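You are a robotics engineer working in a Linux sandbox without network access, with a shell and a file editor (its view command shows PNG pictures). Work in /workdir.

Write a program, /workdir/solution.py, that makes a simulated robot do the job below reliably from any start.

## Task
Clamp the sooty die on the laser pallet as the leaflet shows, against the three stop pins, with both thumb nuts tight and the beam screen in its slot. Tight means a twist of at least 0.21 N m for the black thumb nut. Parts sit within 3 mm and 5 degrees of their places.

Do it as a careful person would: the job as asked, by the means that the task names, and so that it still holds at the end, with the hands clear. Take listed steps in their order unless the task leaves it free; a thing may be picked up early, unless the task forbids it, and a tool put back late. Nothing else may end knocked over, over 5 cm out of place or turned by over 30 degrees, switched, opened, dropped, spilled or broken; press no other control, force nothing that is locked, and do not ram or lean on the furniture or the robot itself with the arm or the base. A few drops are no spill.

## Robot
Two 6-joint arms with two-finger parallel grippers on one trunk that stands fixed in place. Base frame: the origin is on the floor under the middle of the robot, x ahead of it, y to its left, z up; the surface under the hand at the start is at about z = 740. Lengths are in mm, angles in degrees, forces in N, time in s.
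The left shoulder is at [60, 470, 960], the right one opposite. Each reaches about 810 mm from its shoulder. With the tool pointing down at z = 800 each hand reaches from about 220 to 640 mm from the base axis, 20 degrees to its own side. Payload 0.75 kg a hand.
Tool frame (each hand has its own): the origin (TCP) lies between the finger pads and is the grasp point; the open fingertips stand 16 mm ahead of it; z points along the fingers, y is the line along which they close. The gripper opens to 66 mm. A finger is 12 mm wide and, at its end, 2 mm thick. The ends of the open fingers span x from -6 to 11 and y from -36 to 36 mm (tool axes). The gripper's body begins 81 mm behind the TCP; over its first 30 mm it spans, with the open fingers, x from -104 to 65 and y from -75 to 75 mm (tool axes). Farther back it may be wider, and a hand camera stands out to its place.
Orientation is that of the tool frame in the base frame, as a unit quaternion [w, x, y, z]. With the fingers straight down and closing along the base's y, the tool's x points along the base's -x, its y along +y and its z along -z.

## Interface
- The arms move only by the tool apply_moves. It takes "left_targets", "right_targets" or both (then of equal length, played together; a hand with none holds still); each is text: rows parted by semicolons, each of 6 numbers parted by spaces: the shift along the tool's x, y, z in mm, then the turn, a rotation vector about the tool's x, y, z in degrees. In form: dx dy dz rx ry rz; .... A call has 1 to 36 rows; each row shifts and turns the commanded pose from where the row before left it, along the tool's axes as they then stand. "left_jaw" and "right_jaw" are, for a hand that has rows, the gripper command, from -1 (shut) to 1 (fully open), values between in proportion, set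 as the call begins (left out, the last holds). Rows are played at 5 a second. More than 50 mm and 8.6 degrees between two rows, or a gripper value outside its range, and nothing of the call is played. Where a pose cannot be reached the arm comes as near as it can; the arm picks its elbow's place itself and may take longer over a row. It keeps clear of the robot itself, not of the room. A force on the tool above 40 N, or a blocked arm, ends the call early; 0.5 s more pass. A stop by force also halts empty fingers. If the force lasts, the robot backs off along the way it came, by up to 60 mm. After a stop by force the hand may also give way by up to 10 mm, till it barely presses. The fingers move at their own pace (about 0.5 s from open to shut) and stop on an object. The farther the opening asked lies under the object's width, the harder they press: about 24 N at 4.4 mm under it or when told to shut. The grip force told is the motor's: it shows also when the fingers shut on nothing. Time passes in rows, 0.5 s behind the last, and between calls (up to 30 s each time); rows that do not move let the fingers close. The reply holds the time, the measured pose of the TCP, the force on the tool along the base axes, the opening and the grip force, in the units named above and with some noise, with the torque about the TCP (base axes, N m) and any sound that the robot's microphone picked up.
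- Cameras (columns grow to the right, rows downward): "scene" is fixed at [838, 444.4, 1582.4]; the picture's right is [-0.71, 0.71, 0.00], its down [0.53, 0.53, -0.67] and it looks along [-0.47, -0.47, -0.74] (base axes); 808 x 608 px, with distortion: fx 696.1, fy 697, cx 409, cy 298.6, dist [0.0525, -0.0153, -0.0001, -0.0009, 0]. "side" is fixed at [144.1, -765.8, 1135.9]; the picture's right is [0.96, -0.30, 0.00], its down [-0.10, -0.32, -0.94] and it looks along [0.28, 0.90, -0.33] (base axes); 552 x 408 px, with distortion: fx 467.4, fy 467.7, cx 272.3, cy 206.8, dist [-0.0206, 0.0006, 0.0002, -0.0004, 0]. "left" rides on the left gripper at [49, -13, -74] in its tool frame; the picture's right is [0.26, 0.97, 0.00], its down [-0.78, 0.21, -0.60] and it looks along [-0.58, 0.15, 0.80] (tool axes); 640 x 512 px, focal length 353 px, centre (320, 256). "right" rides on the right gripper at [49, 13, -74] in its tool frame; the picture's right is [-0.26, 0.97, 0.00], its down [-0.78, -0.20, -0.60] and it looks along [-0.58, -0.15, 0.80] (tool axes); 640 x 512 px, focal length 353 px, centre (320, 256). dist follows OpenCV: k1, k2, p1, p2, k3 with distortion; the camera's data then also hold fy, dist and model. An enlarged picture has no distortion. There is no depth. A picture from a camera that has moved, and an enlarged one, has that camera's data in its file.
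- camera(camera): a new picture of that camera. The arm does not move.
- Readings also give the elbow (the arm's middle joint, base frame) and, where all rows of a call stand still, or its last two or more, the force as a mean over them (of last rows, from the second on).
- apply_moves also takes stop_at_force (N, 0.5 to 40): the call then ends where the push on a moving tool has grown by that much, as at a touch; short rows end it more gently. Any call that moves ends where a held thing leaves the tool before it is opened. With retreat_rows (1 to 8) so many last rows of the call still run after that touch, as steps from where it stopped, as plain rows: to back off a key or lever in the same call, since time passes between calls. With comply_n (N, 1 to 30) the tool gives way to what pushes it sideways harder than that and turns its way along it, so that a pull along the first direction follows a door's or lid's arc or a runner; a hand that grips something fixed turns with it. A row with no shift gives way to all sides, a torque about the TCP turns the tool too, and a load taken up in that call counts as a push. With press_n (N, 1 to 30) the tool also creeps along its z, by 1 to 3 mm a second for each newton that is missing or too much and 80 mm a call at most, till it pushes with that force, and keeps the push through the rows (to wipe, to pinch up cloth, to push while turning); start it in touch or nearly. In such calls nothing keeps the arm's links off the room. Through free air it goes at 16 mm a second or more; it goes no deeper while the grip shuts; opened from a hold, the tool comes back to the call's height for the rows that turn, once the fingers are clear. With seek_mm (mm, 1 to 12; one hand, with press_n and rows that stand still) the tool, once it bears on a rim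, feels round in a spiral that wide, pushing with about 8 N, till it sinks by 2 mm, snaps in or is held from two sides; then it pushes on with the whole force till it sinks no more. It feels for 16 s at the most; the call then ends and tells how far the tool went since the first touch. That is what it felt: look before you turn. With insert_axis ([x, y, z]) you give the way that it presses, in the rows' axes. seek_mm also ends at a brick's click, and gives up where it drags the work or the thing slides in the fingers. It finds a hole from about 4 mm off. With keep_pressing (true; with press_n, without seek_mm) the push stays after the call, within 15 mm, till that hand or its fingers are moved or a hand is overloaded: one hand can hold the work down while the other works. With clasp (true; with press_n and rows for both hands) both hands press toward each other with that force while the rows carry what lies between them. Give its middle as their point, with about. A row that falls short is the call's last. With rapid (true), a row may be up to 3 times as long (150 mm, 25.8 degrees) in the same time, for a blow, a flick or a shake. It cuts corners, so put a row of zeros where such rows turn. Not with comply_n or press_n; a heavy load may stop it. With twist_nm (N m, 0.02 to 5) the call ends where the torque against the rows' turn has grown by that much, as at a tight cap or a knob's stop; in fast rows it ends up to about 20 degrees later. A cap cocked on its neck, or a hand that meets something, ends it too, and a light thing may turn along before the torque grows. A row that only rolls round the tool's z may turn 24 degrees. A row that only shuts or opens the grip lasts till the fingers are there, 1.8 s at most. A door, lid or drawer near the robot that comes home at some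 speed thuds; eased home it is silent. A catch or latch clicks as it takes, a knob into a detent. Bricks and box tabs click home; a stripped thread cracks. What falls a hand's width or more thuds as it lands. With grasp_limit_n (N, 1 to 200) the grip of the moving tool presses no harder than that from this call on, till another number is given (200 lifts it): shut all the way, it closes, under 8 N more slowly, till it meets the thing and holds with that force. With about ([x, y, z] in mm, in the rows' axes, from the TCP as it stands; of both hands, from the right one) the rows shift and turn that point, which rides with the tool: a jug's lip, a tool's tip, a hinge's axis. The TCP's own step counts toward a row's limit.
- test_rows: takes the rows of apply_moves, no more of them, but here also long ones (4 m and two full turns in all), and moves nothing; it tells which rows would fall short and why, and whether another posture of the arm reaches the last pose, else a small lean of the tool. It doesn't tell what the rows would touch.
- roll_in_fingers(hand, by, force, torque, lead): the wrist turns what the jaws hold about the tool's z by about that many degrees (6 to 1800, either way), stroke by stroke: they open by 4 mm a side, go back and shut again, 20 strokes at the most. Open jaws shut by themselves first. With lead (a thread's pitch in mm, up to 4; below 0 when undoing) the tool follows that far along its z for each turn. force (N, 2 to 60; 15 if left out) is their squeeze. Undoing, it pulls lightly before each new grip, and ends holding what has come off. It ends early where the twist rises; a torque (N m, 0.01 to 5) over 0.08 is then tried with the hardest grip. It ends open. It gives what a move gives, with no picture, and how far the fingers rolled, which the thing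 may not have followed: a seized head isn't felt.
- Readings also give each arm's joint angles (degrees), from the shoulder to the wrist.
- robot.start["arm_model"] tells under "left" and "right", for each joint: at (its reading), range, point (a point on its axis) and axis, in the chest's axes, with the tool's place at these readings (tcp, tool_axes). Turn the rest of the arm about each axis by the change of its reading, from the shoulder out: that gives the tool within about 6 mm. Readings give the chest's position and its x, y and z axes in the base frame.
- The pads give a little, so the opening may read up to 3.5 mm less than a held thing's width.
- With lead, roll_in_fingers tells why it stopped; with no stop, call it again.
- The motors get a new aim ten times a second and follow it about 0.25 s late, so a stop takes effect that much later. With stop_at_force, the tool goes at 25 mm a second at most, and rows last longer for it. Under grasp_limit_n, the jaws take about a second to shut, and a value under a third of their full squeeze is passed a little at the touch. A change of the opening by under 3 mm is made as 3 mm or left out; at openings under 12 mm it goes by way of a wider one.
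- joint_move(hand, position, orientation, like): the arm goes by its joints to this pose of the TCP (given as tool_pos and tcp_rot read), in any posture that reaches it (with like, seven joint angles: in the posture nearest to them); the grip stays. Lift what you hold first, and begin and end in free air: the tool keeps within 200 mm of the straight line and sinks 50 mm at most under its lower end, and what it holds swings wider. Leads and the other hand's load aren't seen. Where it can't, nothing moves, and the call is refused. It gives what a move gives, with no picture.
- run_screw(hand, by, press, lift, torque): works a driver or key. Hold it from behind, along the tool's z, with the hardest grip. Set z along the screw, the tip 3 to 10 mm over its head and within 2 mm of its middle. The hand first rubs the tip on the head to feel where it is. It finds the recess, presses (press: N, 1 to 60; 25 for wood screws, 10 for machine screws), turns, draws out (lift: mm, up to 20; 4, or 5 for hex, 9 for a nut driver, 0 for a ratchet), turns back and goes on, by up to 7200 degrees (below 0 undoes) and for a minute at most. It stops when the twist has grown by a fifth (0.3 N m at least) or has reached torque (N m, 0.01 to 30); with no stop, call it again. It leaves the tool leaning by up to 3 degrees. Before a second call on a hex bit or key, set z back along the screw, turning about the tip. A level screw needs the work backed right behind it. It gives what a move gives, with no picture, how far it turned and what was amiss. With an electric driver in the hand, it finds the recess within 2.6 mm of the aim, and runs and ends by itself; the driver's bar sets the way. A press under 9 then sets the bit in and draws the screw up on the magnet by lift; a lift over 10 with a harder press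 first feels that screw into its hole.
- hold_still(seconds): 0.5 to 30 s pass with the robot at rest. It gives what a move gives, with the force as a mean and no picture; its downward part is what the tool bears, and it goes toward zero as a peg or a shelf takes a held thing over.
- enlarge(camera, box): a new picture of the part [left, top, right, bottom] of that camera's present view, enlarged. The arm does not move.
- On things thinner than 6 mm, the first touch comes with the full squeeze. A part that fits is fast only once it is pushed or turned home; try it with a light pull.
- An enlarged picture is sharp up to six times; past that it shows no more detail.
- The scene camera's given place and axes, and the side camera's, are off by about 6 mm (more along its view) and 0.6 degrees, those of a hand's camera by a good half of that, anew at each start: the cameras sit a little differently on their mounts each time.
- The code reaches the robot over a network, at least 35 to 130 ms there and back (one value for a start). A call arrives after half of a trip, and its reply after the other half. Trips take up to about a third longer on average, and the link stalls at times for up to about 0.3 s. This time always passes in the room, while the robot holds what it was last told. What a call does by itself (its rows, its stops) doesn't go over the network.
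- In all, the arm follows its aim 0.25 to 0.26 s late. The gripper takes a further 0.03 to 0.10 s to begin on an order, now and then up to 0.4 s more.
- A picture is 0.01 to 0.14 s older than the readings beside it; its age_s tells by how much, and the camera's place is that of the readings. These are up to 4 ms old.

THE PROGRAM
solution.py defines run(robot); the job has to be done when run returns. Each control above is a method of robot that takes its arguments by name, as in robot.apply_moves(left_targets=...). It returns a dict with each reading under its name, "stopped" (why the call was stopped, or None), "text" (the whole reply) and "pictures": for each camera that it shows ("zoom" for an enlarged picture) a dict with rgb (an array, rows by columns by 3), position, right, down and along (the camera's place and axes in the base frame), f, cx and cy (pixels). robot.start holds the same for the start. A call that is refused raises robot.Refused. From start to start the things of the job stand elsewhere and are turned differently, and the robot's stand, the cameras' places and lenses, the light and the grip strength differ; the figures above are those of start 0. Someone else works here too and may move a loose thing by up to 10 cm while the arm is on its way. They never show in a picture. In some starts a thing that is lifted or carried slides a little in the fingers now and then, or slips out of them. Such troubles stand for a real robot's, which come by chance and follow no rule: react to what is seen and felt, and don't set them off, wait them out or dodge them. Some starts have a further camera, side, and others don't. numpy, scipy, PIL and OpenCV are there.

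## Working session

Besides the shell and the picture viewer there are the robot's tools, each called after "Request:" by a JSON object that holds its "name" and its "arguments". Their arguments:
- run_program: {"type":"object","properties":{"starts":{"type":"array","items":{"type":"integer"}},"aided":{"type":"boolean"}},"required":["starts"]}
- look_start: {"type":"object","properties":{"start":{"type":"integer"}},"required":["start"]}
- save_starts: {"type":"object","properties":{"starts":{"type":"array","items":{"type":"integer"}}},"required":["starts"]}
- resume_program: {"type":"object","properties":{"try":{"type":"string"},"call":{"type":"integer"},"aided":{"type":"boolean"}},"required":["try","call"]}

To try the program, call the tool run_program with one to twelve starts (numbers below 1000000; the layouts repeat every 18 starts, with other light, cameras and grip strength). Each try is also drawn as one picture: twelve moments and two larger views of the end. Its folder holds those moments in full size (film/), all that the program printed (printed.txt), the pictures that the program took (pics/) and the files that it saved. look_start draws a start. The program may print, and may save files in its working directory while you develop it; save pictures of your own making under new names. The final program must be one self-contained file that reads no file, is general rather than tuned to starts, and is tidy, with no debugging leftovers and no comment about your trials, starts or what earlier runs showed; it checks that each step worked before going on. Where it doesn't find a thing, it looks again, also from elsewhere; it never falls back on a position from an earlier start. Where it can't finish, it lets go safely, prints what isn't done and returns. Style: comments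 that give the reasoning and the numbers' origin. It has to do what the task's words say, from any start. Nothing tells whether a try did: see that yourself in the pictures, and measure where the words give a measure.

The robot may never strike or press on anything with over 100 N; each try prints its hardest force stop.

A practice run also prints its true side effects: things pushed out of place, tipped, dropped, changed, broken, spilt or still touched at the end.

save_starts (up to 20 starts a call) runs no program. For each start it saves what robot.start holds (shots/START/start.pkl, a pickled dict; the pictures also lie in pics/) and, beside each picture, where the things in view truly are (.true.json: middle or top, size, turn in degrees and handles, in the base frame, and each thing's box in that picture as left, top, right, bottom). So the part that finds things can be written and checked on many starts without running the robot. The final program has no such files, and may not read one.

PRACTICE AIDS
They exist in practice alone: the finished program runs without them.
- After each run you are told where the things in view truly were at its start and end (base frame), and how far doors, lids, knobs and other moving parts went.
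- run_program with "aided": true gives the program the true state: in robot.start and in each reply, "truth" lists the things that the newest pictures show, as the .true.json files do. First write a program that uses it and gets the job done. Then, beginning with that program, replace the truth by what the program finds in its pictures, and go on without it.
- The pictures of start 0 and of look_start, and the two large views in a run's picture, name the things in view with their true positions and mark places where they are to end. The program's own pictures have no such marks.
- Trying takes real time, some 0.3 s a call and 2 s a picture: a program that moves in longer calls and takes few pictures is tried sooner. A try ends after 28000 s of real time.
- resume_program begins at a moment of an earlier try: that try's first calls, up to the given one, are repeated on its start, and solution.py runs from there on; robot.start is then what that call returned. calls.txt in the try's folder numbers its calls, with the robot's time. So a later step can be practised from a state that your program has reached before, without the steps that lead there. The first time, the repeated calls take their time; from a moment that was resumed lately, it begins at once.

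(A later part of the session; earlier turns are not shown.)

```bash
cd /workdir && cat mk.sh && wc -l src/* && cat src/00_head.py src/01_note.py src/10_geom.py src/20_view.py
```

```text
#!/bin/bash
cat src/*.py $1 > solution.py
    9 src/00_head.py
   17 src/01_note.py
  235 src/10_geom.py
  292 src/20_view.py
  187 src/25_kit.py
  117 src/30_chain.py
  157 src/35_site.py
  173 src/40_arm.py
  127 src/45_hand.py
   85 src/50_find.py
  196 src/60_plan.py
  269 src/70_work.py
  156 src/80_job.py
 2020 total
import copy
import functools
import itertools

import cv2
import numpy as np
from scipy.spatial import ConvexHull
from scipy.spatial.transform import Rotation

import time as _time
np.set_printoptions(precision=2, suppress=True, linewidth=200)
_T0 = _time.time()
cv2.setNumThreads(1)
def note(*a):
    with open('notes.txt', 'a') as f:
        print('%5.0f %4.0f' % (_time.time() - _T0, _time.process_time()), *[('%.2f' % x if isinstance(x, (float, np.floating)) else x) for x in a], file=f)
def snap(name, view, items, others=()):
    im = view.rgb[:, :, ::-1].copy()
    for sh, T in items:
        pts, n = visible_edges(view, sh, T, others)
        if len(pts):
            px = view.project(pts); o, _ = edge_peaks(view, px, n, 3)
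            for u, g in zip(px, np.abs(o).min(1) < 1):
                cv2.circle(im, tuple(np.rint(u).astype(int).tolist()), 1, (0, 255, 0) if g else (255, 0, 255), -1)
    snap.n = getattr(snap, 'n', 0) + 1
    cv2.imwrite('s%03d_%s.jpg' % (snap.n, name.replace(' ', '_')), im); note('snap', snap.n, name)
# ---------------------------------------------------------------------------
# Poses. Lengths are in mm, angles in degrees; a pose is a 4 x 4 matrix.
# ---------------------------------------------------------------------------

DEG = np.pi / 180
UP = np.array([0.0, 0.0, 1.0])


def rot_x(a):
    c, s = np.cos(a * DEG), np.sin(a * DEG)
    return np.array([[1, 0, 0], [0, c, -s], [0, s, c]])


def rot_y(a):
    c, s = np.cos(a * DEG), np.sin(a * DEG)
    return np.array([[c, 0, s], [0, 1, 0], [-s, 0, c]])


def rot_z(a):
    c, s = np.cos(a * DEG), np.sin(a * DEG)
    return np.array([[c, -s, 0], [s, c, 0], [0, 0, 1]])


def rot_vec(v):
    return cv2.Rodrigues(np.asarray(v, float) * DEG)[0]


def vec_rot(R):
    return Rotation.from_matrix(R).as_rotvec() / DEG


def pose(R=None, p=(0, 0, 0)):
    T = np.eye(4)
    if R is not None:
        T[:3, :3] = R
    T[:3, 3] = p
    return T


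def shift(x=0.0, y=0.0, z=0.0):
    return pose(None, (x, y, z))


def inv(T):
    return pose(T[:3, :3].T, -T[:3, :3].T @ T[:3, 3])


def apply(T, points):
    """The points moved by the pose T; with a stack of poses, by each of them."""
    if T.ndim > 2:
        return points @ np.swapaxes(T[..., :3, :3], -1, -2) + T[..., None, :3, 3]
    return np.asarray(points, float) @ T[:3, :3].T + T[:3, 3]


def step_between(A, B):
    """The shift and the rotation vector, in A's axes, that lead from A to B."""
    d = inv(A) @ B
    return np.r_[d[:3, 3], vec_rot(d[:3, :3])]


def stepped(A, step):
    return A @ pose(rot_vec(step[3:]), step[:3])


def turned_about(R, point):
    return pose(R, point - R @ point)


def norm(v):
    return np.sqrt(np.einsum("...i,...i", v, v, dtype=float))


def unit(v):
    return np.asarray(v, float) / np.maximum(norm(v), 1e-9)[..., None]


def angle_between(a, b):
    return np.arccos(np.clip(unit(a) @ unit(b), -1, 1)) / DEG


def pointing_down(azimuth, tilt=0.0, roll=0.0):
    """A tool that leans out towards azimuth by tilt; at roll 0 its camera looks that way too."""
    return rot_z(azimuth) @ rot_y(-tilt) @ rot_z(roll) @ rot_y(180)


def heading(v):
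    return np.arctan2(v[1], v[0]) / DEG


def wrap(a, period=360):
    return (a + period / 2) % period - period / 2


def shortest_turn(a, b):
    """The least rotation that takes the direction a to the direction b."""
    axis = np.cross(a, b)
    if norm(axis) < 1e-8:
        axis = np.cross(a, (0.6, 0.48, 0.64))
    return rot_vec(unit(axis) * angle_between(a, b))


# ---------------------------------------------------------------------------
# Shapes: convex solids, which hide things and can be hit, and the edges that
# a camera can see on them.
# ---------------------------------------------------------------------------

class Solid:
    """A convex body, kept as the planes n.x <= d and a ball round it."""

    def __init__(self, corners):
        corners = np.asarray(corners, float)
        planes = np.unique(ConvexHull(corners).equations.round(5), axis=0)
        self.n, self.d = planes[:, :3], -planes[:, 3]
        self.corners = corners
        self.middle = (corners.min(0) + corners.max(0)) / 2
        self.radius = norm(corners - self.middle).max()

    def distance(self, points):
        """Signed distance; near corners it errs on the small, safe side."""
        return (points @ self.n.T - self.d).max(-1)

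    def skin(self, spacing):
        """The corners, and points about that far apart all over the faces."""
        points = []
        for triangle in self.corners[ConvexHull(self.corners).simplices]:
            n = int(2 * norm(triangle - np.roll(triangle, 1, 0)).max() / spacing) + 1
            points.append(np.array([(i, j, n - i - j) for i in range(n + 1) for j in range(n + 1 - i)]) @ triangle / n)
        points = np.vstack(points)
        return np.vstack([self.corners, points[np.unique(np.rint(points / spacing), axis=0, return_index=True)[1]]])

    def hides(self, points, eye, grow):
        """Which points lie in or behind the body, grown by so many mm, as seen from eye."""
        ray, to_middle = points - eye, self.middle - eye
        reach = self.radius + 2 * max(grow, 0)
        hidden = ray @ to_middle > norm(ray) * np.sqrt(max(to_middle @ to_middle - reach ** 2, 0))
        hidden |= to_middle @ to_middle < reach ** 2
        if hidden.any():
            rate = self.n @ ray[hidden].T
            rate[rate == 0] = 1e-9
            t = (self.d + grow - self.n @ eye)[:, None] / rate
            hidden[hidden] = np.where(rate < 0, t, 0).max(0, initial=0) < np.where(rate > 0, t, 1).min(0, initial=1)
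        return hidden


def box_corners(low, high):
    return np.array(list(itertools.product(*zip(low, high))), float)


class Shape:
    def __init__(self, pitch=1.0):
        self.pitch = pitch      # spacing of the edge points
        self.solids = []
        self.walls = []         # round walls, whose outline depends on the view
        self.edges = np.zeros((0, 4, 3))   # point, tangent, normals of both faces

    def _add(self, *columns):
        self.edges = np.vstack([self.edges, np.stack(np.broadcast_arrays(*columns), 1)])

    def line(self, a, b, face_a=UP, face_b=UP):
        a, b = np.array(a, float), np.array(b, float)
        n = max(int(norm(b - a) / self.pitch), 2)
        u = np.linspace(0, 1, n + 2)[1:-1, None]
        self._add(a + u * (b - a), unit(b - a), np.array(face_a, float), np.array(face_b, float))
        return self

    def circle(self, centre, radius, face_a=(0, 1), face_b=(0, 1)):
        """The faces' normals are given as (outward, upward)."""
        a = np.linspace(0, 2 * np.pi, max(int(7 * radius / min(self.pitch, 1)), 16), endpoint=False)
        out = np.c_[np.cos(a), np.sin(a), 0 * a]
        self._add(centre + radius * out, np.cross(UP, out),
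                  face_a[0] * out + face_a[1] * UP, face_b[0] * out + face_b[1] * UP)
        return self

    def rectangle(self, low, high, z):
        c = [(low[0], low[1], z), (high[0], low[1], z), (high[0], high[1], z), (low[0], high[1], z)]
        for i in range(4):
            self.line(c[i - 1], c[i])
        return self

    def block(self, low, high):
        self.solids.append(Solid(box_corners(low, high)))
        return self

    def box(self, low, high, rounding=0.0):
        """A box and its twelve edges. A rounded edge is seen 0.3 of its radius inside."""
        ends, axes = np.array([low, high], float), np.eye(3)
        for k in range(3):
            i, j = (k + 1) % 3, (k + 2) % 3
            for u, v in itertools.product((0, 1), repeat=2):
                a, b = ends.copy()
                a[i] = b[i] = ends[u, i] - (2 * u - 1) * 0.3 * rounding
                a[j] = b[j] = ends[v, j] - (2 * v - 1) * 0.3 * rounding
                self.line(a, b, axes[i] * (2 * u - 1), axes[j] * (2 * v - 1))
        return self.block(ends[0] + 0.3 * rounding, ends[1] - 0.3 * rounding)

    def lathe(self, profile, at=(0, 0, 0)):
        """A convex body of revolution; profile is its (radius, z) from the foot up."""
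        profile, at = np.array(profile, float), np.array(at, float)
        slope = unit(np.diff(profile, axis=0))
        faces = [(0, -1)] + [(dz, -dr) for dr, dz in slope] + [(0, 1)]
        for k, (r, z) in enumerate(profile):
            self.circle(at + z * UP, r, faces[k], faces[k + 1])
        for (r0, z0), (r1, z1) in zip(profile, profile[1:]):
            if r0 == r1:
                self.walls.append((at, r0, z0, z1))
        a = np.linspace(0, 2 * np.pi, 16, endpoint=False)
        self.solids.append(Solid(np.vstack([at + np.c_[r * np.cos(a), r * np.sin(a), 0 * a + z]
                                            for r, z in profile])))
        return self

    def hides(self, points, eye, grow):
        hidden = np.zeros(len(points), bool)
        for solid in self.solids:
            hidden |= solid.hides(points, eye, grow)
        return hidden

    def distance(self, points):
        return np.min([solid.distance(points) for solid in self.solids], axis=0)

    def outline(self, eye):
        """The edge points that are seen from eye, and their tangents, in the shape's frame."""
        sight = unit(eye - self.edges[:, 0])
        facing = np.maximum(*np.einsum("ni,nfi->fn", sight, self.edges[:, 2:]))
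        points, tangents = [self.edges[facing > 0.05, 0]], [self.edges[facing > 0.05, 1]]
        for at, r, z0, z1 in self.walls:
            off = (eye - at)[:2]
            if norm(off) > 1.5 * r:
                z = np.linspace(z0, z1, int((z1 - z0) / min(self.pitch, 1)) + 3)[1:-1]
                for side in (-1, 1):
                    a = np.arctan2(off[1], off[0]) + side * np.arccos(r / norm(off))
                    points.append(at + np.c_[0 * z + r * np.cos(a), 0 * z + r * np.sin(a), z])
                    tangents.append(np.tile(UP, (len(z), 1)))
        points, tangents = np.vstack(points), np.vstack(tangents)
        seen = ~self.hides(points, eye, -0.12)
        return points[seen], tangents[seen]
# ---------------------------------------------------------------------------
# Pictures, and the fit of a shape's edges to them.
# ---------------------------------------------------------------------------

class View:
    """A picture without distortion, the camera's pose, and the fingers in front of it."""

    def __init__(self, picture, camera=None):
        rgb = np.asarray(picture["rgb"], np.uint8)
        self.f, self.centre = float(picture["f"]), np.array([picture["cx"], picture["cy"]], float)
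        if picture.get("dist") is not None:
            K = np.array([[self.f, 0, self.centre[0]], [0, self.f, self.centre[1]], [0, 0, 1]])
            lens = K.copy()
            lens[1, 1] = picture.get("fy", self.f)
            rgb = cv2.undistort(rgb, lens, np.asarray(picture["dist"], float), None, K)
        self.rgb = rgb
        self.size = np.array(rgb.shape[1::-1])
        self.smooth = cv2.GaussianBlur(rgb.astype(np.float32), (0, 0), 0.7)
        axes = np.array([picture["right"], picture["down"], picture["along"]], float).T
        self.stated = pose(Rotation.from_matrix(axes).as_matrix(), picture["position"])
        self.camera = self.stated if camera is None else camera
        self.fingers = []       # (shape, pose in the camera's frame)
        self._edges = {}

    def project(self, points):
        p = apply(inv(self.camera), points)
        return p[..., :2] / np.maximum(p[..., 2:], 1e-3) * self.f + self.centre - PIXEL_MIDDLE

    def rays(self, pixels):
        p = (np.asarray(pixels, float) + PIXEL_MIDDLE - self.centre) / self.f
        return np.concatenate([p, np.ones(p.shape[:-1] + (1,))], -1) @ self.camera[:3, :3].T

    def on_level(self, pixels, z):
        rays, eye = self.rays(pixels), self.camera[:3, 3]
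        return eye + rays * ((z - eye[2]) / np.minimum(rays[..., 2:], -1e-3))

    def inside(self, pixels, margin=2):
        return ((pixels >= margin) & (pixels < self.size - 1 - margin)).all(-1)

    def sees(self, points, others=(), grow=1.0):
        """Which points are in the picture, hidden neither by the fingers nor by the others."""
        points = np.atleast_2d(points)
        seen = self.inside(self.project(points), 3)
        covers = [(s, self.camera @ T, 1.0) for s, T in self.fingers] + [(s, T, grow) for s, T in others]
        for shape, T, extra in covers:
            if seen.any():
                back = inv(T)
                seen[seen] = ~shape.hides(apply(back, points[seen]), apply(back, self.camera[:3, 3]), extra)
        return seen

    def scale(self, point):
        """Pixels to the millimetre at a world point."""
        return self.f / max(apply(inv(self.camera), point)[2], 1)

    def cover(self, things):
        """A mask of the pixels in which these (shape, world pose) lie."""
        mask = np.zeros(self.rgb.shape[:2], np.uint8)
        for shape, T in things:
            for solid in shape.solids:
                corners = apply(T, solid.corners)
                if apply(inv(self.camera), corners)[:, 2].max() > 0:
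                    pixels = np.clip(self.project(corners), -2e4, 2e4).astype(np.int32)
                    cv2.fillConvexPoly(mask, cv2.convexHull(pixels), 1)
        return mask > 0

    def clear(self):
        """The pixels that the fingers leave free."""
        return ~self.cover([(shape, self.camera @ T) for shape, T in self.fingers])

    def without(self, things):
        """The same picture, with the pixels of these things left out of searches."""
        view = copy.copy(self)
        view.clear, view._edges = self.clear & ~self.cover(things), {}
        return view

    def hsv(self):
        return cv2.cvtColor(self.smooth / 255, cv2.COLOR_RGB2HSV)

    def edges(self, blur):
        """For each of WAYS directions, how clearly each pixel lies on an edge across it: 0 to 1."""
        if blur not in self._edges:
            soft = cv2.GaussianBlur(self.smooth, (0, 0), blur)
            gx, gy = (cv2.Sobel(soft, cv2.CV_32F, i, 1 - i, scale=blur * 2.5 / 8) for i in (1, 0))
            xx, xy, yy = (cv2.transform(g, np.full((1, 3), 1 / 3)) for g in (gx * gx, gx * gy, gy * gy))
            total = xx + yy + 1e-6
            strength = 255 * total / (total + 12.0 ** 2) * self.clear      # a step of 12 grey levels counts half
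            strength[[0, -1]] = strength[:, [0, -1]] = 0
            cos, sin = (xx - yy) / (2 * total), xy / total
            self._edges[blur] = np.array([
                (np.square(np.square(cv2.addWeighted(cos, np.cos(2 * a), sin, np.sin(2 * a), 0.5))) * strength)
                .astype(np.uint8) for a in np.arange(WAYS) * np.pi / WAYS])
        return self._edges[blur]

    def index(self, points, shifts=None):
        """Where in the flattened picture the points fall, or the points moved by each of the shifts."""
        p = apply(inv(self.camera), points).astype(np.float32)
        x, y, z = p[..., 0], p[..., 1], p[..., 2]
        if shifts is not None:
            s = (shifts @ self.camera[:3, :3]).astype(np.float32)
            x, y, z = x + s[:, :1], y + s[:, 1:2], z + s[:, 2:]
        scale = np.float32(self.f) / np.maximum(z, 1)
        column, row = (np.clip(v * scale + np.float32(c), 0, n - 1).astype(np.int32)
                       for v, c, n in zip((x, y), self.centre, self.size))
        return row * np.int32(self.size[0]) + column

    def colours(self, pixels):
        pixels = np.asarray(pixels, np.float32)
        flat = pixels.reshape(len(pixels), -1, 2)
        found = cv2.remap(self.smooth, flat, None, cv2.INTER_LINEAR, borderMode=cv2.BORDER_REPLICATE)
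        return found.reshape(pixels.shape[:-1] + (3,))


PIXEL_MIDDLE = 0.5      # cx and cy count from the picture's corner, arrays from a pixel's middle
WAYS = 16
FAINT_EDGE = 2.0        # grey levels a pixel; the cameras' grain stays under it


def visible_edges(view, shape, T, others=(), spacing=3.0):
    """Edge points of the shape at T, about spacing pixels apart, and their normals in the picture.

    With others=None, points count even where they are hidden or outside the picture.
    """
    points, tangents = shape.outline(apply(inv(T), view.camera[:3, 3]))
    points, tangents = apply(T, points), tangents @ T[:3, :3].T
    pixels = view.project(points)
    along = view.project(points + 0.05 * tangents) - pixels
    stretch = norm(along) / 0.05 * min(shape.pitch, 1.5)
    keep = np.diff(np.floor(np.r_[0, np.cumsum(np.minimum(stretch / spacing, 1))])) > 0
    if keep.any() and others is not None:
        keep[keep] = view.sees(points[keep], others)
    return points[keep], unit(along[keep])[:, ::-1] * (1, -1)


def pixel_jacobian(view, points, pivot):
    """Pixels per mm and per degree of a small motion about the pivot pose, along its axes."""
    p = apply(inv(view.camera), points)
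    lens = np.zeros((len(p), 2, 3))
    lens[:, 0, 0] = lens[:, 1, 1] = view.f / p[:, 2]
    lens[:, :, 2] = -view.f * p[:, :2] / p[:, 2:] ** 2
    axes = pivot[:3, :3].T
    motion = np.concatenate([np.broadcast_to(axes, (len(p), 3, 3)),
                             np.cross(axes, (points - pivot[:3, 3])[:, None]) * DEG], 1)
    return lens @ view.camera[:3, :3].T @ motion.transpose(0, 2, 1)


def edge_peaks(view, pixels, normals, reach):
    """Along each normal: the offsets of the colour steps found there, and their steepness."""
    s = np.arange(-reach - 2, reach + 3, dtype=float)
    tangents = normals[:, ::-1] * (-1, 1)
    grid = (pixels[:, None, None] + s[None, :, None, None] * normals[:, None, None]
            + np.array([-1.3, 0, 1.3])[None, None, :, None] * tangents[:, None, None])
    profile = view.colours(grid).mean(2)
    steep = norm(profile[:, 2:] - profile[:, :-2]) / (2 * np.sqrt(3))
    a, b, c = steep[:, :-2], steep[:, 1:-1], steep[:, 2:]
    peak = (b > a) & (b >= c) & (b > FAINT_EDGE)
    offsets = s[2:-2] + 0.5 * (a - c) / np.minimum(a - 2 * b + c, -1e-6)
    return np.where(peak, offsets, 1e3), np.where(peak, b, 0)


class Fit:
    """The result of a fit: the pose, the share of edge points that lie on edges, their number."""

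    def __init__(self, T, share=0.0, count=0, spread=None):
        self.pose, self.share, self.count = T, share, count
        self.spread = np.eye(6) * 1e4 if spread is None else spread
        self.merit = count - 0.5 * (count / max(share, 1e-9) - count)      # hits less half the misses
        # True poses have 0.7 to 1 of their edge points on edges, false ones under 0.4.
        self.good = share > 0.55 and count > 40


def fit_edges(views, shape, T, doubt, others=(), pivot=None, reaches=(8, 4, 2), anchor=None):
    """Move the shape from T until its edges lie on the pictures' edges.

    doubt is the standard deviation of the pose anchor (T if left out), along and about the
    axes of the pose pivot (the anchor itself if left out); it holds what the pictures leave open.
    """
    anchor = T if anchor is None else anchor
    pivot = anchor if pivot is None else pivot
    prior = np.diag(np.asarray(doubt, float) ** -2.0)
    to_anchor = inv(pivot) @ anchor
    result = Fit(T)
    for reach in reaches:
        frame = T @ inv(to_anchor)
        away = step_between(pivot, frame)
        rows, offsets, weights = [], [], []
        for view in views:
            points, normals = visible_edges(view, shape, T, others)
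            if len(points):
                o, steep = edge_peaks(view, view.project(points), normals, int(reach) + 1)
                rows.append(np.einsum("ni,nij->nj", normals, pixel_jacobian(view, points, frame)))
                offsets.append(o)
                weights.append(steep / (steep + 3 * FAINT_EDGE))
        if sum(map(len, rows)) < 8:
            return Fit(T)
        J, offsets, weights = np.vstack(rows), np.vstack(offsets), np.vstack(weights)
        x = np.zeros(6)
        for width in np.geomspace(reach * 0.7, max(reach * 0.25, 0.6), 7):
            # Each point is drawn to the steps near it, softly at first and then only to the nearest.
            miss = offsets - (J @ x)[:, None]
            pull = weights * np.exp(-0.5 * np.minimum((miss / width) ** 2, 60))
            total = pull.sum(1)
            aim = (pull * miss).sum(1) / np.maximum(total, 1e-9)
            # Neighbouring points err together: about eight of them count as one.
            w = total / (total + 0.15) / (8 * max(width, 0.5) ** 2)
            information = J.T @ (J * w[:, None]) + prior
            x += np.linalg.solve(information, J.T @ (w * aim) - prior @ (away + x))
        T = stepped(frame, x) @ to_anchor
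        on_edge = np.abs(offsets - (J @ x)[:, None]).min(1) < 1.0
        result = Fit(T, on_edge.mean(), int(on_edge.sum()), np.linalg.inv(information))
    return result


def edge_score(view, index, normals, blur):
    """How well each row of pixels lies on edges across the normals: 0 to 1."""
    way = np.rint(np.arctan2(normals[:, 1], normals[:, 0]) / np.pi * WAYS).astype(np.int32) % WAYS
    return view.edges(blur).take(index + way * np.int32(view.size.prod())).sum(-1) / (255 * len(normals))


def search_edges(view, shape, T, doubt, others=(), pivot=None, tries=4):
    """Poses within the doubt of T that match the picture best, by a narrowing random search."""
    pivot = T if pivot is None else pivot
    points, normals = visible_edges(view, shape, T, others, spacing=5.0)
    if len(points) < 8:
        return [T]
    pick = np.linspace(0, len(points) - 1, min(len(points), 200)).astype(int)
    points, normals = points[pick], normals[pick]
    local = apply(inv(pivot), points)
    doubt = np.asarray(doubt, float)
    J = pixel_jacobian(view, points, pivot) * doubt
    gram = np.einsum("nij,nik->jk", J, J) / len(J)
    gains, modes = np.linalg.eigh(gram)
    gains = np.sqrt(np.maximum(gains, 1e-9))      # pixels moved by one deviation of each mode
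    rng = np.random.default_rng(0)
    seeds, blur = np.zeros((1, 6)), float(np.clip(np.ceil(gains[-1] / 7), 1, 8))
    spread, number = np.ones(6) * 1.2, 4000
    while True:
        z = seeds[np.arange(number) % len(seeds)] + rng.normal(size=(number, 6)) * spread
        z[:len(seeds)] = seeds
        x = z @ modes.T * doubt
        turns = Rotation.from_rotvec(x[:, 3:] * DEG).as_matrix()
        moved = apply(pivot, local @ turns.transpose(0, 2, 1) + x[:, None, :3])
        score = edge_score(view, view.index(moved), normals, blur) - 0.004 * (z * z).sum(1)
        best = []
        rest = np.argsort(-score)[:400]
        while len(rest) and len(best) < 12:
            best.append(rest[0])
            rest = rest[norm((z[rest] - z[rest[0]]) * gains) > 1.5 * blur]
        seeds = z[best]
        if blur == 1 and number < 4000:
            return [stepped(pivot, x[k]) @ inv(pivot) @ T for k in best[:tries]]
        spread, number = np.minimum(1.2 * blur / gains, 0.7), 1800
        blur = max(float(np.floor(blur * 0.65)), 1.0)


def locate(views, shape, T, doubt, others=(), pivot=None, tries=3):
    """Search round T in the first view, then fit in all of them; the best fit wins."""
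    fits = [fit_edges(views, shape, start, doubt, others, pivot, (5, 3, 2), T)
            for start in [T] + search_edges(views[0], shape, T, doubt, others, pivot, tries)]
    return max(fits, key=lambda fit: fit.merit)


def grid(xs, ys, zs=(0,)):
    return np.array(list(itertools.product(xs, ys, zs)), float)


def scan(view, shape, turns, places, blur, count=60):
    """The edge score of the shape for each of the turns (rows) at each of the places (columns)."""
    scores = np.zeros((len(turns), len(places)))
    # Within a cell of 80 mm the camera sees about the same outline.
    cells = np.unique(np.floor((places - places.min(0))[:, :2] / 80), axis=0, return_inverse=True)[1].ravel()
    for cell in np.unique(cells):
        here = places[cells == cell]
        middle = here.mean(0)
        for k, R in enumerate(turns):
            points, normals = visible_edges(view, shape, pose(R, middle), None, 2.0)
            if len(points):
                pick = np.linspace(0, len(points) - 1, count).astype(int)
                scores[k, cells == cell] = edge_score(view, view.index(points[pick], here - middle), normals[pick], blur)
    return scores


def best_poses(scores, turns, places, apart, number):
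    """The best of a scan, each at least so far from the better ones, as (score, pose)."""
    best, turn = scores.max(0), scores.argmax(0)
    found = []
    while len(found) < number and best.max() > 0:
        k = best.argmax()
        found.append((best[k], pose(turns[turn[k]], places[k])))
        best[norm((places - places[k])[:, :2]) < apart] = 0
    return found
```

```bash
cd /workdir && cat src/25_kit.py src/30_chain.py src/35_site.py
```

```text
# ---------------------------------------------------------------------------
# The kit. The world's origin is the middle of the pallet's top; x points away
# from the robot, y to its left. Sizes are measured in the hand cameras' pictures.
# ---------------------------------------------------------------------------

BOARD_TOP, TABLE_TOP = -20.0, -32.0
STUDS = [np.array([0.0, y, 63.4]) for y in (70, -70)]      # their tips
RIBS = np.array([(-114.0, -95, -12), (-114, -228, -12)])     # the straps are kept on these
SCREEN_RAILS = pose(rot_z(90), (48, -228, 15))      # the screen's pose in them
RINGS = [(38, 173), (38, 229), (38, 285), (-28, 191), (-28, 257)]


def pallet_shape():
    shape = Shape(1.5).box((-62.5, -120, BOARD_TOP), (62.5, 120, 0))
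    for hole in ((32.3, 24), (32.3, -24), (0, 50.3), (0, 100), (0, -100)):
        shape.circle(np.r_[hole, 0], 5.2)
    for y in (24, -24):
        shape.rectangle((-22.45, y - 6.55), (22.45, y + 6.55), 0)
    shape.rectangle((48.8, -60.4), (55.2, 60.4), 0)
    for stud in STUDS:
        shape.lathe([(4, 0), (4, stud[2] - 1), (3, stud[2])], stud * (1, 1, 0))
    return shape


def fixture_shape():
    """The pallet and the board under it."""
    shape = pallet_shape()
    shape.rectangle((-159, -319.5), (74.5, 319.5), BOARD_TOP - 0.5)
    shape.block((-159, -319.5, TABLE_TOP), (74.5, 319.5, BOARD_TOP - 0.5))
    for ring in RINGS:
        shape.lathe([(9.95, BOARD_TOP), (9.95, -10)], np.r_[ring, 0]).circle(np.r_[ring, -10], 5.75)
    for x in (38.4, 51.6):      # the rails that hold the beam screen
        shape.box((x, -268.4, BOARD_TOP), (x + 6, -188.4, -4.6))
    for x, y, z in RIBS:
        shape.block((x - 11, y - 20, BOARD_TOP), (x + 11, y + 20, z - 0.3))
    return shape


def finger_shape(side):
    """One finger in the tool's frame, with the gripper shut: a wedge and the knuckle behind it."""
    sections = [(16, -1, 8.9, -0.1, 1.9), (-14, -11.4, 19.3, 2.8, 15), (-40, -21, 33, 5, 28), (-72, -21, 28, 7, 29)]
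    shape = Shape()
    for pair in zip(sections, sections[1:]):
        shape.solids.append(Solid([(x, side * y, z) for z, x0, x1, y0, y1 in pair
                                   for x in (x0, x1) for y in (y0, y1)]))
    return shape


def fingertip_outline(opening):
    """The three edges of each fingertip that the hand's camera sees against the background."""
    shape, facing = Shape(0.7), unit((1, 0, -1))
    for side in (1, -1):
        for a, b in [((-1, -0.13, 16), (8.9, -0.13, 16)), ((-1, -0.13, 16), (-7.95, 1.8, -4)),
                     ((8.9, 1.9, 16), (12.9, 10.6, -4))]:
            shape.line(*[(x, side * (opening / 2 + y), z) for x, y, z in (a, b)], facing, facing)
    return shape


PALLET, FIXTURE = pallet_shape(), fixture_shape()
FINGERS = {side: finger_shape(side) for side in (1, -1)}


LEVEL = 3.0     # degrees; a fit gives a small part's tilt to about one


def is_level(R):
    return np.abs(R[2]).max() > np.cos(LEVEL * DEG)


class Kind:
    """A kind of part. Its frame lies in its middle, z up as it is fitted, x along its length.

    colour is its ranges of hue (degrees), saturation and value; rests are the ways it can stand
    or lie, the usual one first; turns are those that leave it the same, if it isn't round.
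    """

    def __init__(self, name, shape, colour, rests, turns=None):
        self.name, self.shape, self.colour, self.rests = name, shape, colour, rests
        self.round = turns is None
        self.turns = np.array([pose(R) for R in turns or [rot_z(a) for a in range(0, 360, 10)]])
        self.corners = np.vstack([solid.corners for solid in shape.solids])
        self.half = self.corners.max(0)
        self.skin = np.vstack([solid.skin(15) for solid in shape.solids])

    def foot(self, R):
        """How far its middle is over its lowest point, turned by R."""
        return -(self.corners @ R[2]).min()

    def levelled(self, T):
        """T made level where it is so within a fit's error; a lying round part gets its y level."""
        R = T[:3, :3]
        if self.round and abs(R[2, 2]) < np.cos(LEVEL * DEG):
            return T @ pose(rot_z(heading(R[2])))
        upmost = R[:, np.abs(R[2]).argmax()]
        return pose(shortest_turn(upmost * np.sign(upmost[2]), UP) @ R, T[:3, 3]) if is_level(R) else T

    def nearest_alike(self, T, to):
        """The pose that looks the same as T and is turned least from the pose to."""
        if self.round:
            return pose(shortest_turn(to[:3, 2], T[:3, 2]) @ to[:3, :3], T[:3, 3])
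        return max(T @ self.turns, key=lambda A: np.trace(A[:3, :3].T @ to[:3, :3]))

    def difference(self, A, B):
        """How far apart two poses of it are, in mm and in degrees."""
        step = step_between(A, self.nearest_alike(B, A))
        return norm(step[:3]), norm(step[3:])

    def headings(self, rest, step):
        """The rest turned about the vertical in steps of about so many degrees, none twice."""
        alike = lambda yaw: self.difference(pose(rest), pose(rot_z(yaw) @ rest))[1] < 1
        period = 0 if alike(90) else 180 if alike(180) else 360
        return [rot_z(a) @ rest for a in np.linspace(0, period, max(round(period / step), 1), endpoint=False)]


def turned_shape(height, *profiles):
    shape = Shape(0.5)
    for profile in profiles:
        shape.lathe(profile, (0, 0, -height / 2))
    return shape


def box_shape(half, rounding, holes=()):
    shape = Shape(0.8).box(-np.array(half), half, rounding)
    for x, radius, face in holes:
        shape.circle(np.array([x, 0, face * half[2]]), radius, (0, face), (0, face))
    return shape


SHANK = [(3.6, 0), (5, 1.4), (5, 12)]
HALF_TURNS = [np.eye(3), rot_z(180), rot_x(180), rot_y(180)]
STUD_HOLE = -2.3        # where along a strap; the hole for the post's peg is 30 farther

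AS_FITTED, ON_SIDE, ON_END, UPSIDE_DOWN = np.eye(3), rot_x(90), rot_y(90), rot_x(180)
LEANING = rot_y(24)     # a bar with one end on the board and the other on the table

PIN = Kind("stop pin", turned_shape(38, SHANK, [(8, 12), (8, 36.5), (6.5, 38)]),
           ((-22, 22), (0.42, 1), (0.08, 1)), (AS_FITTED, ON_SIDE, UPSIDE_DOWN))
POST = Kind("heel post", turned_shape(53, SHANK, [(9, 12), (9, 45.6), (8.6, 46)], [(3, 46), (3, 51.4), (1.4, 53)]),
            ((-180, 180), (0, 0.6), (0, 1)), (AS_FITTED, ON_SIDE))      # a mirror: any pale colour
NUT = Kind("thumb nut", turned_shape(15, [(9, 0), (9, 4)], [(14.6, 4), (14.6, 14.4), (14, 15)])
           .circle(7.5 * UP, 4.3).circle(-7.5 * UP, 5.2, (0, -1), (0, -1)),
           ((-180, 180), (0, 0.6), (0, 0.38)), (AS_FITTED, ON_SIDE, UPSIDE_DOWN))
BAR = Kind("rest bar", box_shape((22, 6, 10.5), 0.4),
           ((26, 62), (0.55, 1), (0.12, 1)), (AS_FITTED, ON_SIDE, LEANING, ON_END), HALF_TURNS)
DIE = Kind("die", box_shape((42, 24, 9), 0.6, [(16, 11.45, 1), (-16, 11.45, 1)]),
           ((-180, 180), (0, 0.3), (0, 0.46)), (AS_FITTED, UPSIDE_DOWN, ON_SIDE, ON_END), HALF_TURNS[:2])
STRAP = Kind("strap clamp", box_shape((39, 12, 6), 0.4, [(STUD_HOLE + dx, r, face) for face in (1, -1)
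                                                        for dx, r in ((0, 5), (30, 4.1))]),
             ((-165, -115), (0.3, 1), (0.05, 1)), (AS_FITTED, ON_SIDE, ON_END), HALF_TURNS[::2])
SCREEN = Kind("beam screen", box_shape((60, 3, 35), 1.1),
              ((95, 165), (0.3, 1), (0.05, 1)), (AS_FITTED, ON_SIDE), HALF_TURNS)

# In N, as the arm bears them; the small parts' weight is lost in the joints' friction.
WEIGHTS = {DIE: 5.0, STRAP: 1.5}


class Seat:
    """Where a part is put. On its way down it can first catch on something entry mm higher.

    lead is the point of it that has to find its way in; aside is how far off it comes down.
    The task allows 3 mm and 5 degrees; slack leaves room for what a picture can be off by.
    """

    def __init__(self, kind, T, entry=0, lead=None, aside=(0, 0), slack=(2.2, 3.8)):
        self.kind, self.pose, self.entry, self.aside, self.slack = kind, T, entry, aside, slack
        self.lead = -kind.foot(T[:3, :3]) * T[2, :3] if lead is None else np.array(lead)

    def holds(self, T):
        return all(np.less(self.kind.difference(self.pose, T), self.slack))

    def __str__(self):
        return f"the {self.kind.name} at ({self.pose[0, 3]:.0f}, {self.pose[1, 3]:.0f}) on the pallet"


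THREAD_START, NUT_HOME, THREAD_PITCH = 61.5, 53.6, 1.25     # heights of a nut's middle; an M8 thread

# The leaflet's steps, in its order. The nuts are tightened before the last one.
SEATS = [
    *(Seat(PIN, shift(x, y, 7), 12) for x, y in ((32.3, 24), (32.3, -24), (0, 50.3))),
    *(Seat(BAR, shift(0, y, 5.5), 5) for y in (24, -24)),
    # The die comes down clear of the pins' heads and then goes over to them; it touches at 0.3.
    Seat(DIE, pose(rot_z(90), (0.4, 0.4, 25)), 11, aside=(-1.5, -1.5), slack=(1.3, 1.5)),
    *(Seat(POST, shift(0, y, 14.5), 12) for y in (100, -100)),
    *(Seat(STRAP, pose(rot_z(a)) @ shift(70 - STUD_HOLE, 0, 40), 29.5, (STUD_HOLE, 0, -6)) for a in (90, -90)),
    *(Seat(NUT, shift(0, y, THREAD_START), 9.5, slack=(2.2, 8)) for y in (70, -70)),
    Seat(SCREEN, pose(rot_z(90), (52, 0, 23)), 12),
]
# ---------------------------------------------------------------------------
# An arm's joints: where the readings say the tool is, and where it truly is.
# ---------------------------------------------------------------------------

# Link lengths as robot.start["arm_model"] gives them: the upper arm is cranked.
UPPER_ARM = np.array([59.55, 0.0, 300.0])
FOREARM, HAND = 300.0, 199.7
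CRANK = np.arctan2(UPPER_ARM[0], UPPER_ARM[2]) / DEG


class Chain:
    """The six moving joints of one arm, and a Kalman filter for what their readings leave out.

    The filter's state is: the joints' offsets (6), the arm's stand (6), the hand's seat (6),
    the bending of shoulder and elbow (2), and a rest that holds only near the last view (6).
    The task puts the joints' errors at 2 to 6 degrees in all; the stand is at first unknown.
    """

    DOUBT = np.r_[[2.0] * 6, 90, 90, 20, 0.7, 0.7, 8, [1.5] * 3, [0.4] * 3, 0.5, 0.5, [0.4] * 3, [0.1] * 3]
    NEAR = 30.0     # degrees of joint travel over which the rest fades

    def __init__(self, sign):
        self.sign = sign        # 1 for the right arm, -1 for the left, whose joints count mirrored
        self.shoulder = np.array([60.0, -470.0 * sign, 960.0])
        self.base = shift(-470, -40, -772)      # first guess: the pallet lies amid the hands' reach
        self.state = np.zeros(len(self.DOUBT))
        self.spread = np.diag(self.DOUBT ** 2)
        self.seen_at = np.zeros(6)

    def links(self, q):
        """The elbow, the wrist and the tool's pose, in the base frame."""
        waist = rot_z(self.sign * q[0])
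        forearm = waist @ rot_y(q[1] + q[2])
        R = forearm @ rot_z(self.sign * q[3]) @ rot_y(q[4]) @ rot_z(self.sign * q[5])
        elbow = self.shoulder + waist @ rot_y(q[1]) @ UPPER_ARM
        wrist = elbow + FOREARM * forearm[:, 2]
        return elbow, wrist, pose(R, wrist + HAND * R[:, 2])

    def forward(self, q):
        return self.links(q)[2]

    def inverse(self, T):
        """The joints, elbow up, for one pose or a stack of them; out of reach the elbow is straight."""
        w = T[..., :3, 3] - HAND * T[..., :3, 2] - self.shoulder
        upper = norm(UPPER_ARM)
        d = np.clip(norm(w), 60, upper + FOREARM - 0.01)
        waist = np.arctan2(w[..., 1], w[..., 0])
        lean = (np.arctan2(norm(w[..., :2]), w[..., 2])
                - np.arccos((upper ** 2 + d ** 2 - FOREARM ** 2) / (2 * upper * d)))
        bend = np.arccos((d ** 2 - upper ** 2 - FOREARM ** 2) / (2 * upper * FOREARM))
        forearm = Rotation.from_euler("ZY", np.stack([waist, lean + bend], -1)).as_matrix()
        M = np.swapaxes(forearm, -1, -2) @ T[..., :3, :3]
        q = np.stack([self.sign * waist, lean, bend, self.sign * np.arctan2(M[..., 1, 2], M[..., 0, 2]),
                      np.arccos(np.clip(M[..., 2, 2], -1, 1)),
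                      self.sign * np.arctan2(M[..., 2, 1], -M[..., 2, 0])], -1)
        return q / DEG + np.array([0, -CRANK, CRANK, 0, 0, 0])

    def bending(self, q):
        """How far out from the shoulder and from the elbow the hand's weight hangs, in forearms."""
        levers = np.zeros(np.shape(q))
        levers[..., 2] = np.sin((q[..., 1] + q[..., 2]) * DEG)
        levers[..., 1] = np.sin((q[..., 1] + CRANK) * DEG) + levers[..., 2]
        return levers

    def _fading(self, q):
        return np.exp(-norm(q - self.seen_at) / self.NEAR)

    def _offsets(self, q, state):
        return state[:6] + np.r_[0, state[18:20], 0, 0, 0] * self.bending(q)

    def stand(self, state=None):
        """The base frame's pose in the world, as this arm's shoulder gives it."""
        state = self.state if state is None else state
        return self.base @ shift(*state[6:9]) @ turned_about(rot_vec(state[9:12]), self.shoulder)

    def _model(self, q, state):
        return stepped(self.stand(state) @ self.forward(q + self._offsets(q, state)), state[12:18] + state[20:])

    def true_pose(self, q):
        """The tool's pose in the world at these readings."""
        return self._model(q, self.state * np.r_[np.ones(20), np.full(6, self._fading(q))])

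    def joints_for(self, T):
        """The readings at which the tool truly is at the world pose T, or at each of a stack."""
        q, rest = self.seen_at, 0
        for _ in range(3 if T.ndim == 2 else 1):
            hand = stepped(np.eye(4), self.state[12:18] + rest * self.state[20:])
            bent = self.inverse(inv(self.stand()) @ T @ inv(hand))
            q = bent - self._offsets(bent - self._offsets(bent, self.state), self.state)
            rest = self._fading(q)
        return q

    def _jacobian(self, q, state):
        T = self._model(q, state)
        return np.array([step_between(T, self._model(q, state + d)) * 100
                         for d in np.eye(len(state)) / 100]).T

    def move_on(self, q):
        """Carry the filter to the readings q. Gives the doubt of the tool's pose there."""
        keep = np.r_[np.ones(20), np.full(6, self._fading(q))]
        self.state = self.state * keep
        self.spread = self.spread * np.outer(keep, keep) + np.diag((1 - keep ** 2) * self.DOUBT ** 2)
        self.seen_at = q
        J = self._jacobian(q, self.state)
        return np.sqrt(np.diag(J @ self.spread @ J.T))

    def learn(self, T, spread):
        """Take in that the tool was seen at T, with that covariance, where the filter now stands."""
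        # The readings are rounded to 0.1 mm and about 0.05 degrees.
        spread = spread + np.diag([0.1] * 3 + [0.05] * 3) ** 2
        state = self.state
        for _ in range(3):
            J = self._jacobian(self.seen_at, state)
            gain = self.spread @ J.T @ np.linalg.inv(J @ self.spread @ J.T + spread)
            miss = step_between(self._model(self.seen_at, state), T)
            state = self.state + gain @ (miss + J @ (state - self.state))
        self.state, self.spread = state, self.spread - gain @ J @ self.spread
# ---------------------------------------------------------------------------
# What stands where, and how much room that leaves a hand.
# ---------------------------------------------------------------------------

def leaflet_shape():
    """The leaflet on its easel: 420 wide, leaning back by 30 degrees. Origin: amid its lower edge."""
    shape, front = Shape(3.0), unit((-0.87, 0, 0.5))
    sheet = [(1, -210, 2), (1, 210, 2), (152, 210, 264), (152, -210, 264)]
    for k in range(4):
        shape.line(sheet[k - 1], sheet[k], front, front)
    shape.solids.append(Solid([(x, y, z) for x, z in ((0, 0), (153, 265), (195, 0)) for y in (-210, 210)]))
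    return shape


LEAFLET = leaflet_shape()
# Till the leaflet is found, it is taken to stand anywhere from 25 mm behind the board on.
UNSEEN_LEAFLET = [(LEAFLET, shift(100, y, TABLE_TOP)) for y in (-200, 200)]
# A heap of clothes, some 85 mm high, lies on the table past the board's right end.
CLUTTER = Shape()
CLUTTER.solids.append(Solid([(x, y, z) for x in (30, 450) for y, z in (
    (-395, TABLE_TOP), (-395, 10), (-460, 80), (-650, 80), (-650, TABLE_TOP))]))
# The robot's own platform, in its base frame.
PLATFORM = Shape().block((-200, -640, 700), (190, 640, 835))
# The gripper behind the fingers, in the tool's frame: rail, body and wrist, and the two cameras.
GRIPPER = (Shape().block((-15, -76, -98), (28, 76, -72)).block((-35, -40, -240), (30, 40, -72))
           .block((25, -35, -125), (65, 35, -72)).block((-112, -27, -138), (-35, 27, -98)))
GRIPPER_SKIN = np.vstack([solid.skin(18) for solid in GRIPPER.solids])
FINGER_SKIN = np.vstack([solid.skin(spacing) for solid, spacing in zip(FINGERS[1].solids, (5, 8, 10))])
FINGER_SKIN[FINGER_SKIN[:, 2] > 15.9, 2] = 17.5     # the tips touch 1.5 mm sooner than they show
FINGER_TIPS = np.tile(FINGER_SKIN[:, 2] > -15, 2)


def finger_points(opening):
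    return np.vstack([(FINGER_SKIN + (0, opening / 2, 0)) * (1, side, 1) for side in (1, -1)])


class Heights:
    """The height of the highest thing over each square millimetre, also widened by each of MARGINS.

    A hand that is over this map is free of everything, and so is its way straight up.
    """

    MARGINS = (1, 3, 5, 9, 20)
    CORNER, CELLS = np.array([-450, -650]), np.array([900, 1350])

    def __init__(self, things):
        z = np.full(self.CELLS, TABLE_TOP, np.float32)
        for shape, T in things:
            for solid in shape.solids:
                self._add(z, solid, T)
        self.maps = {0: z}
        for last, margin in zip((0,) + self.MARGINS, self.MARGINS):
            kind = cv2.MORPH_ELLIPSE if margin < 10 else cv2.MORPH_RECT
            self.maps[margin] = cv2.dilate(self.maps[last], cv2.getStructuringElement(kind, (2 * (margin - last) + 1,) * 2))

    def _cells(self, points):
        return np.clip(np.rint(points[..., :2] - self.CORNER).astype(int), 0, self.CELLS - 1)

    def _add(self, z, solid, T):
        cells = self._cells(apply(T, solid.corners))
        (i0, j0), (i1, j1) = cells.min(0), cells.max(0) + 1
        x, y = np.ogrid[i0:i1, j0:j1]
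        top, bottom = np.inf, -np.inf
        for n, d in zip(solid.n @ T[:3, :3].T, solid.d):
            room = d + n @ T[:3, 3] + 0.5 * norm(n[:2]) - n[0] * (x + self.CORNER[0]) - n[1] * (y + self.CORNER[1])
            if n[2] > -1e-6:
                top = np.minimum(top, room / max(n[2], 1e-6))
            else:
                bottom = np.maximum(bottom, room / n[2])
        z[i0:i1, j0:j1] = np.maximum(z[i0:i1, j0:j1], np.where(top >= bottom, top, TABLE_TOP))

    def level(self, points, margin=0):
        cells = self._cells(np.asarray(points, float))
        return self.maps[margin][cells[..., 0], cells[..., 1]]

    def gaps(self, points, margins):
        """For each margin, how high the lowest of each set of points is over all that lies that near it."""
        cells = self._cells(points)
        index = cells[..., 0] * self.CELLS[1] + cells[..., 1]
        return np.array([(points[..., 2] - self.maps[margin].take(index)).min(-1) for margin in margins])

    def gap(self, points, margin):
        return self.gaps(points, [margin])[0]


def ground(points):
    """The level of pallet, ribs, board or table under each point."""
    x, y = points[..., 0], points[..., 1]
    on_pallet = (np.abs(x) < 62.5) & (np.abs(y) < 120)
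    on_ribs = (np.abs(x - RIBS[0, 0]) < 11) & (np.abs(y[..., None] - RIBS[:, 1]).min(-1) < 20)
    on_board = (-159 < x) & (x < 74.5) & (np.abs(y) < 319.5)
    return np.select([on_pallet, on_ribs, on_board], [0, RIBS[0, 2], BOARD_TOP], TABLE_TOP)


class Part:
    def __init__(self, kind):
        self.kind, self.pose = kind, None
        self.holder = None      # the hand that has it
        self.seat = None        # the seat that it was seen in

    @property
    def place(self):
        """Its pose now, in a hand or not."""
        return self.holder.tool @ self.holder.hold if self.holder else self.pose

    def seen_at(self, T):
        """Take in a measured pose. What is within a fit's error of resting level does rest level."""
        self.pose = self.kind.levelled(T)
        over = self.pose[2, 3] - self.kind.foot(self.pose[:3, :3]) - ground(self.pose[:3, 3])
        self.pose = shift(z=-over * (abs(over) < 2.5)) @ self.pose


class Site:
    def __init__(self):
        self.parts, self.hands = [], []
        self.clues = []         # where parts were last, that have gone missing
        self.leaflet = UNSEEN_LEAFLET
        self.chance = np.random.default_rng(0)

    def lacks(self, kind):
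        return sum(seat.kind is kind for seat in SEATS) > sum(part.kind is kind for part in self.parts)

    def empty_seats(self):
        return [seat for seat in SEATS if not any(part.seat is seat for part in self.parts)]

    def record(self, part, T):
        """Note where a part was seen, and whether that is in a seat."""
        part.seen_at(T)
        part.seat = None
        part.seat = next((seat for seat in self.empty_seats() if seat.kind is part.kind and seat.holds(T)), None)
        if part not in self.parts:
            self.parts.append(part)

    def lose(self, part):
        self.clues.append(part.place[:3, 3] * (1, 1, 0))
        self.parts.remove(part)

    def base(self):
        """The robot's base frame in the world."""
        left, right = (apply(hand.stand(), hand.shoulder) for hand in self.hands)
        return pose(rot_z(heading(left - right) - 90), (left + right) / 2) @ shift(-60, 0, -960)

    def other(self, hand):
        return self.hands[hand is self.hands[0]]

    def loose(self, without=None):
        """The parts as (shape, pose)."""
        return [(part.kind.shape, part.place) for part in self.parts if part is not without]

    def covers(self, hand, without=None):
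        """What may hide something from this hand's camera, apart from pallet and board."""
        return self.loose(without) + self.other(hand).body()

    def heights(self, hand, without=None, alone=False):
        """All that this hand can run into; alone, once the other hand is out of the way."""
        return Heights((self.loose(without) if alone else self.covers(hand, without)) + self.leaflet
                       + [(FIXTURE, np.eye(4)), (CLUTTER, np.eye(4)), (PLATFORM, self.base())])
```

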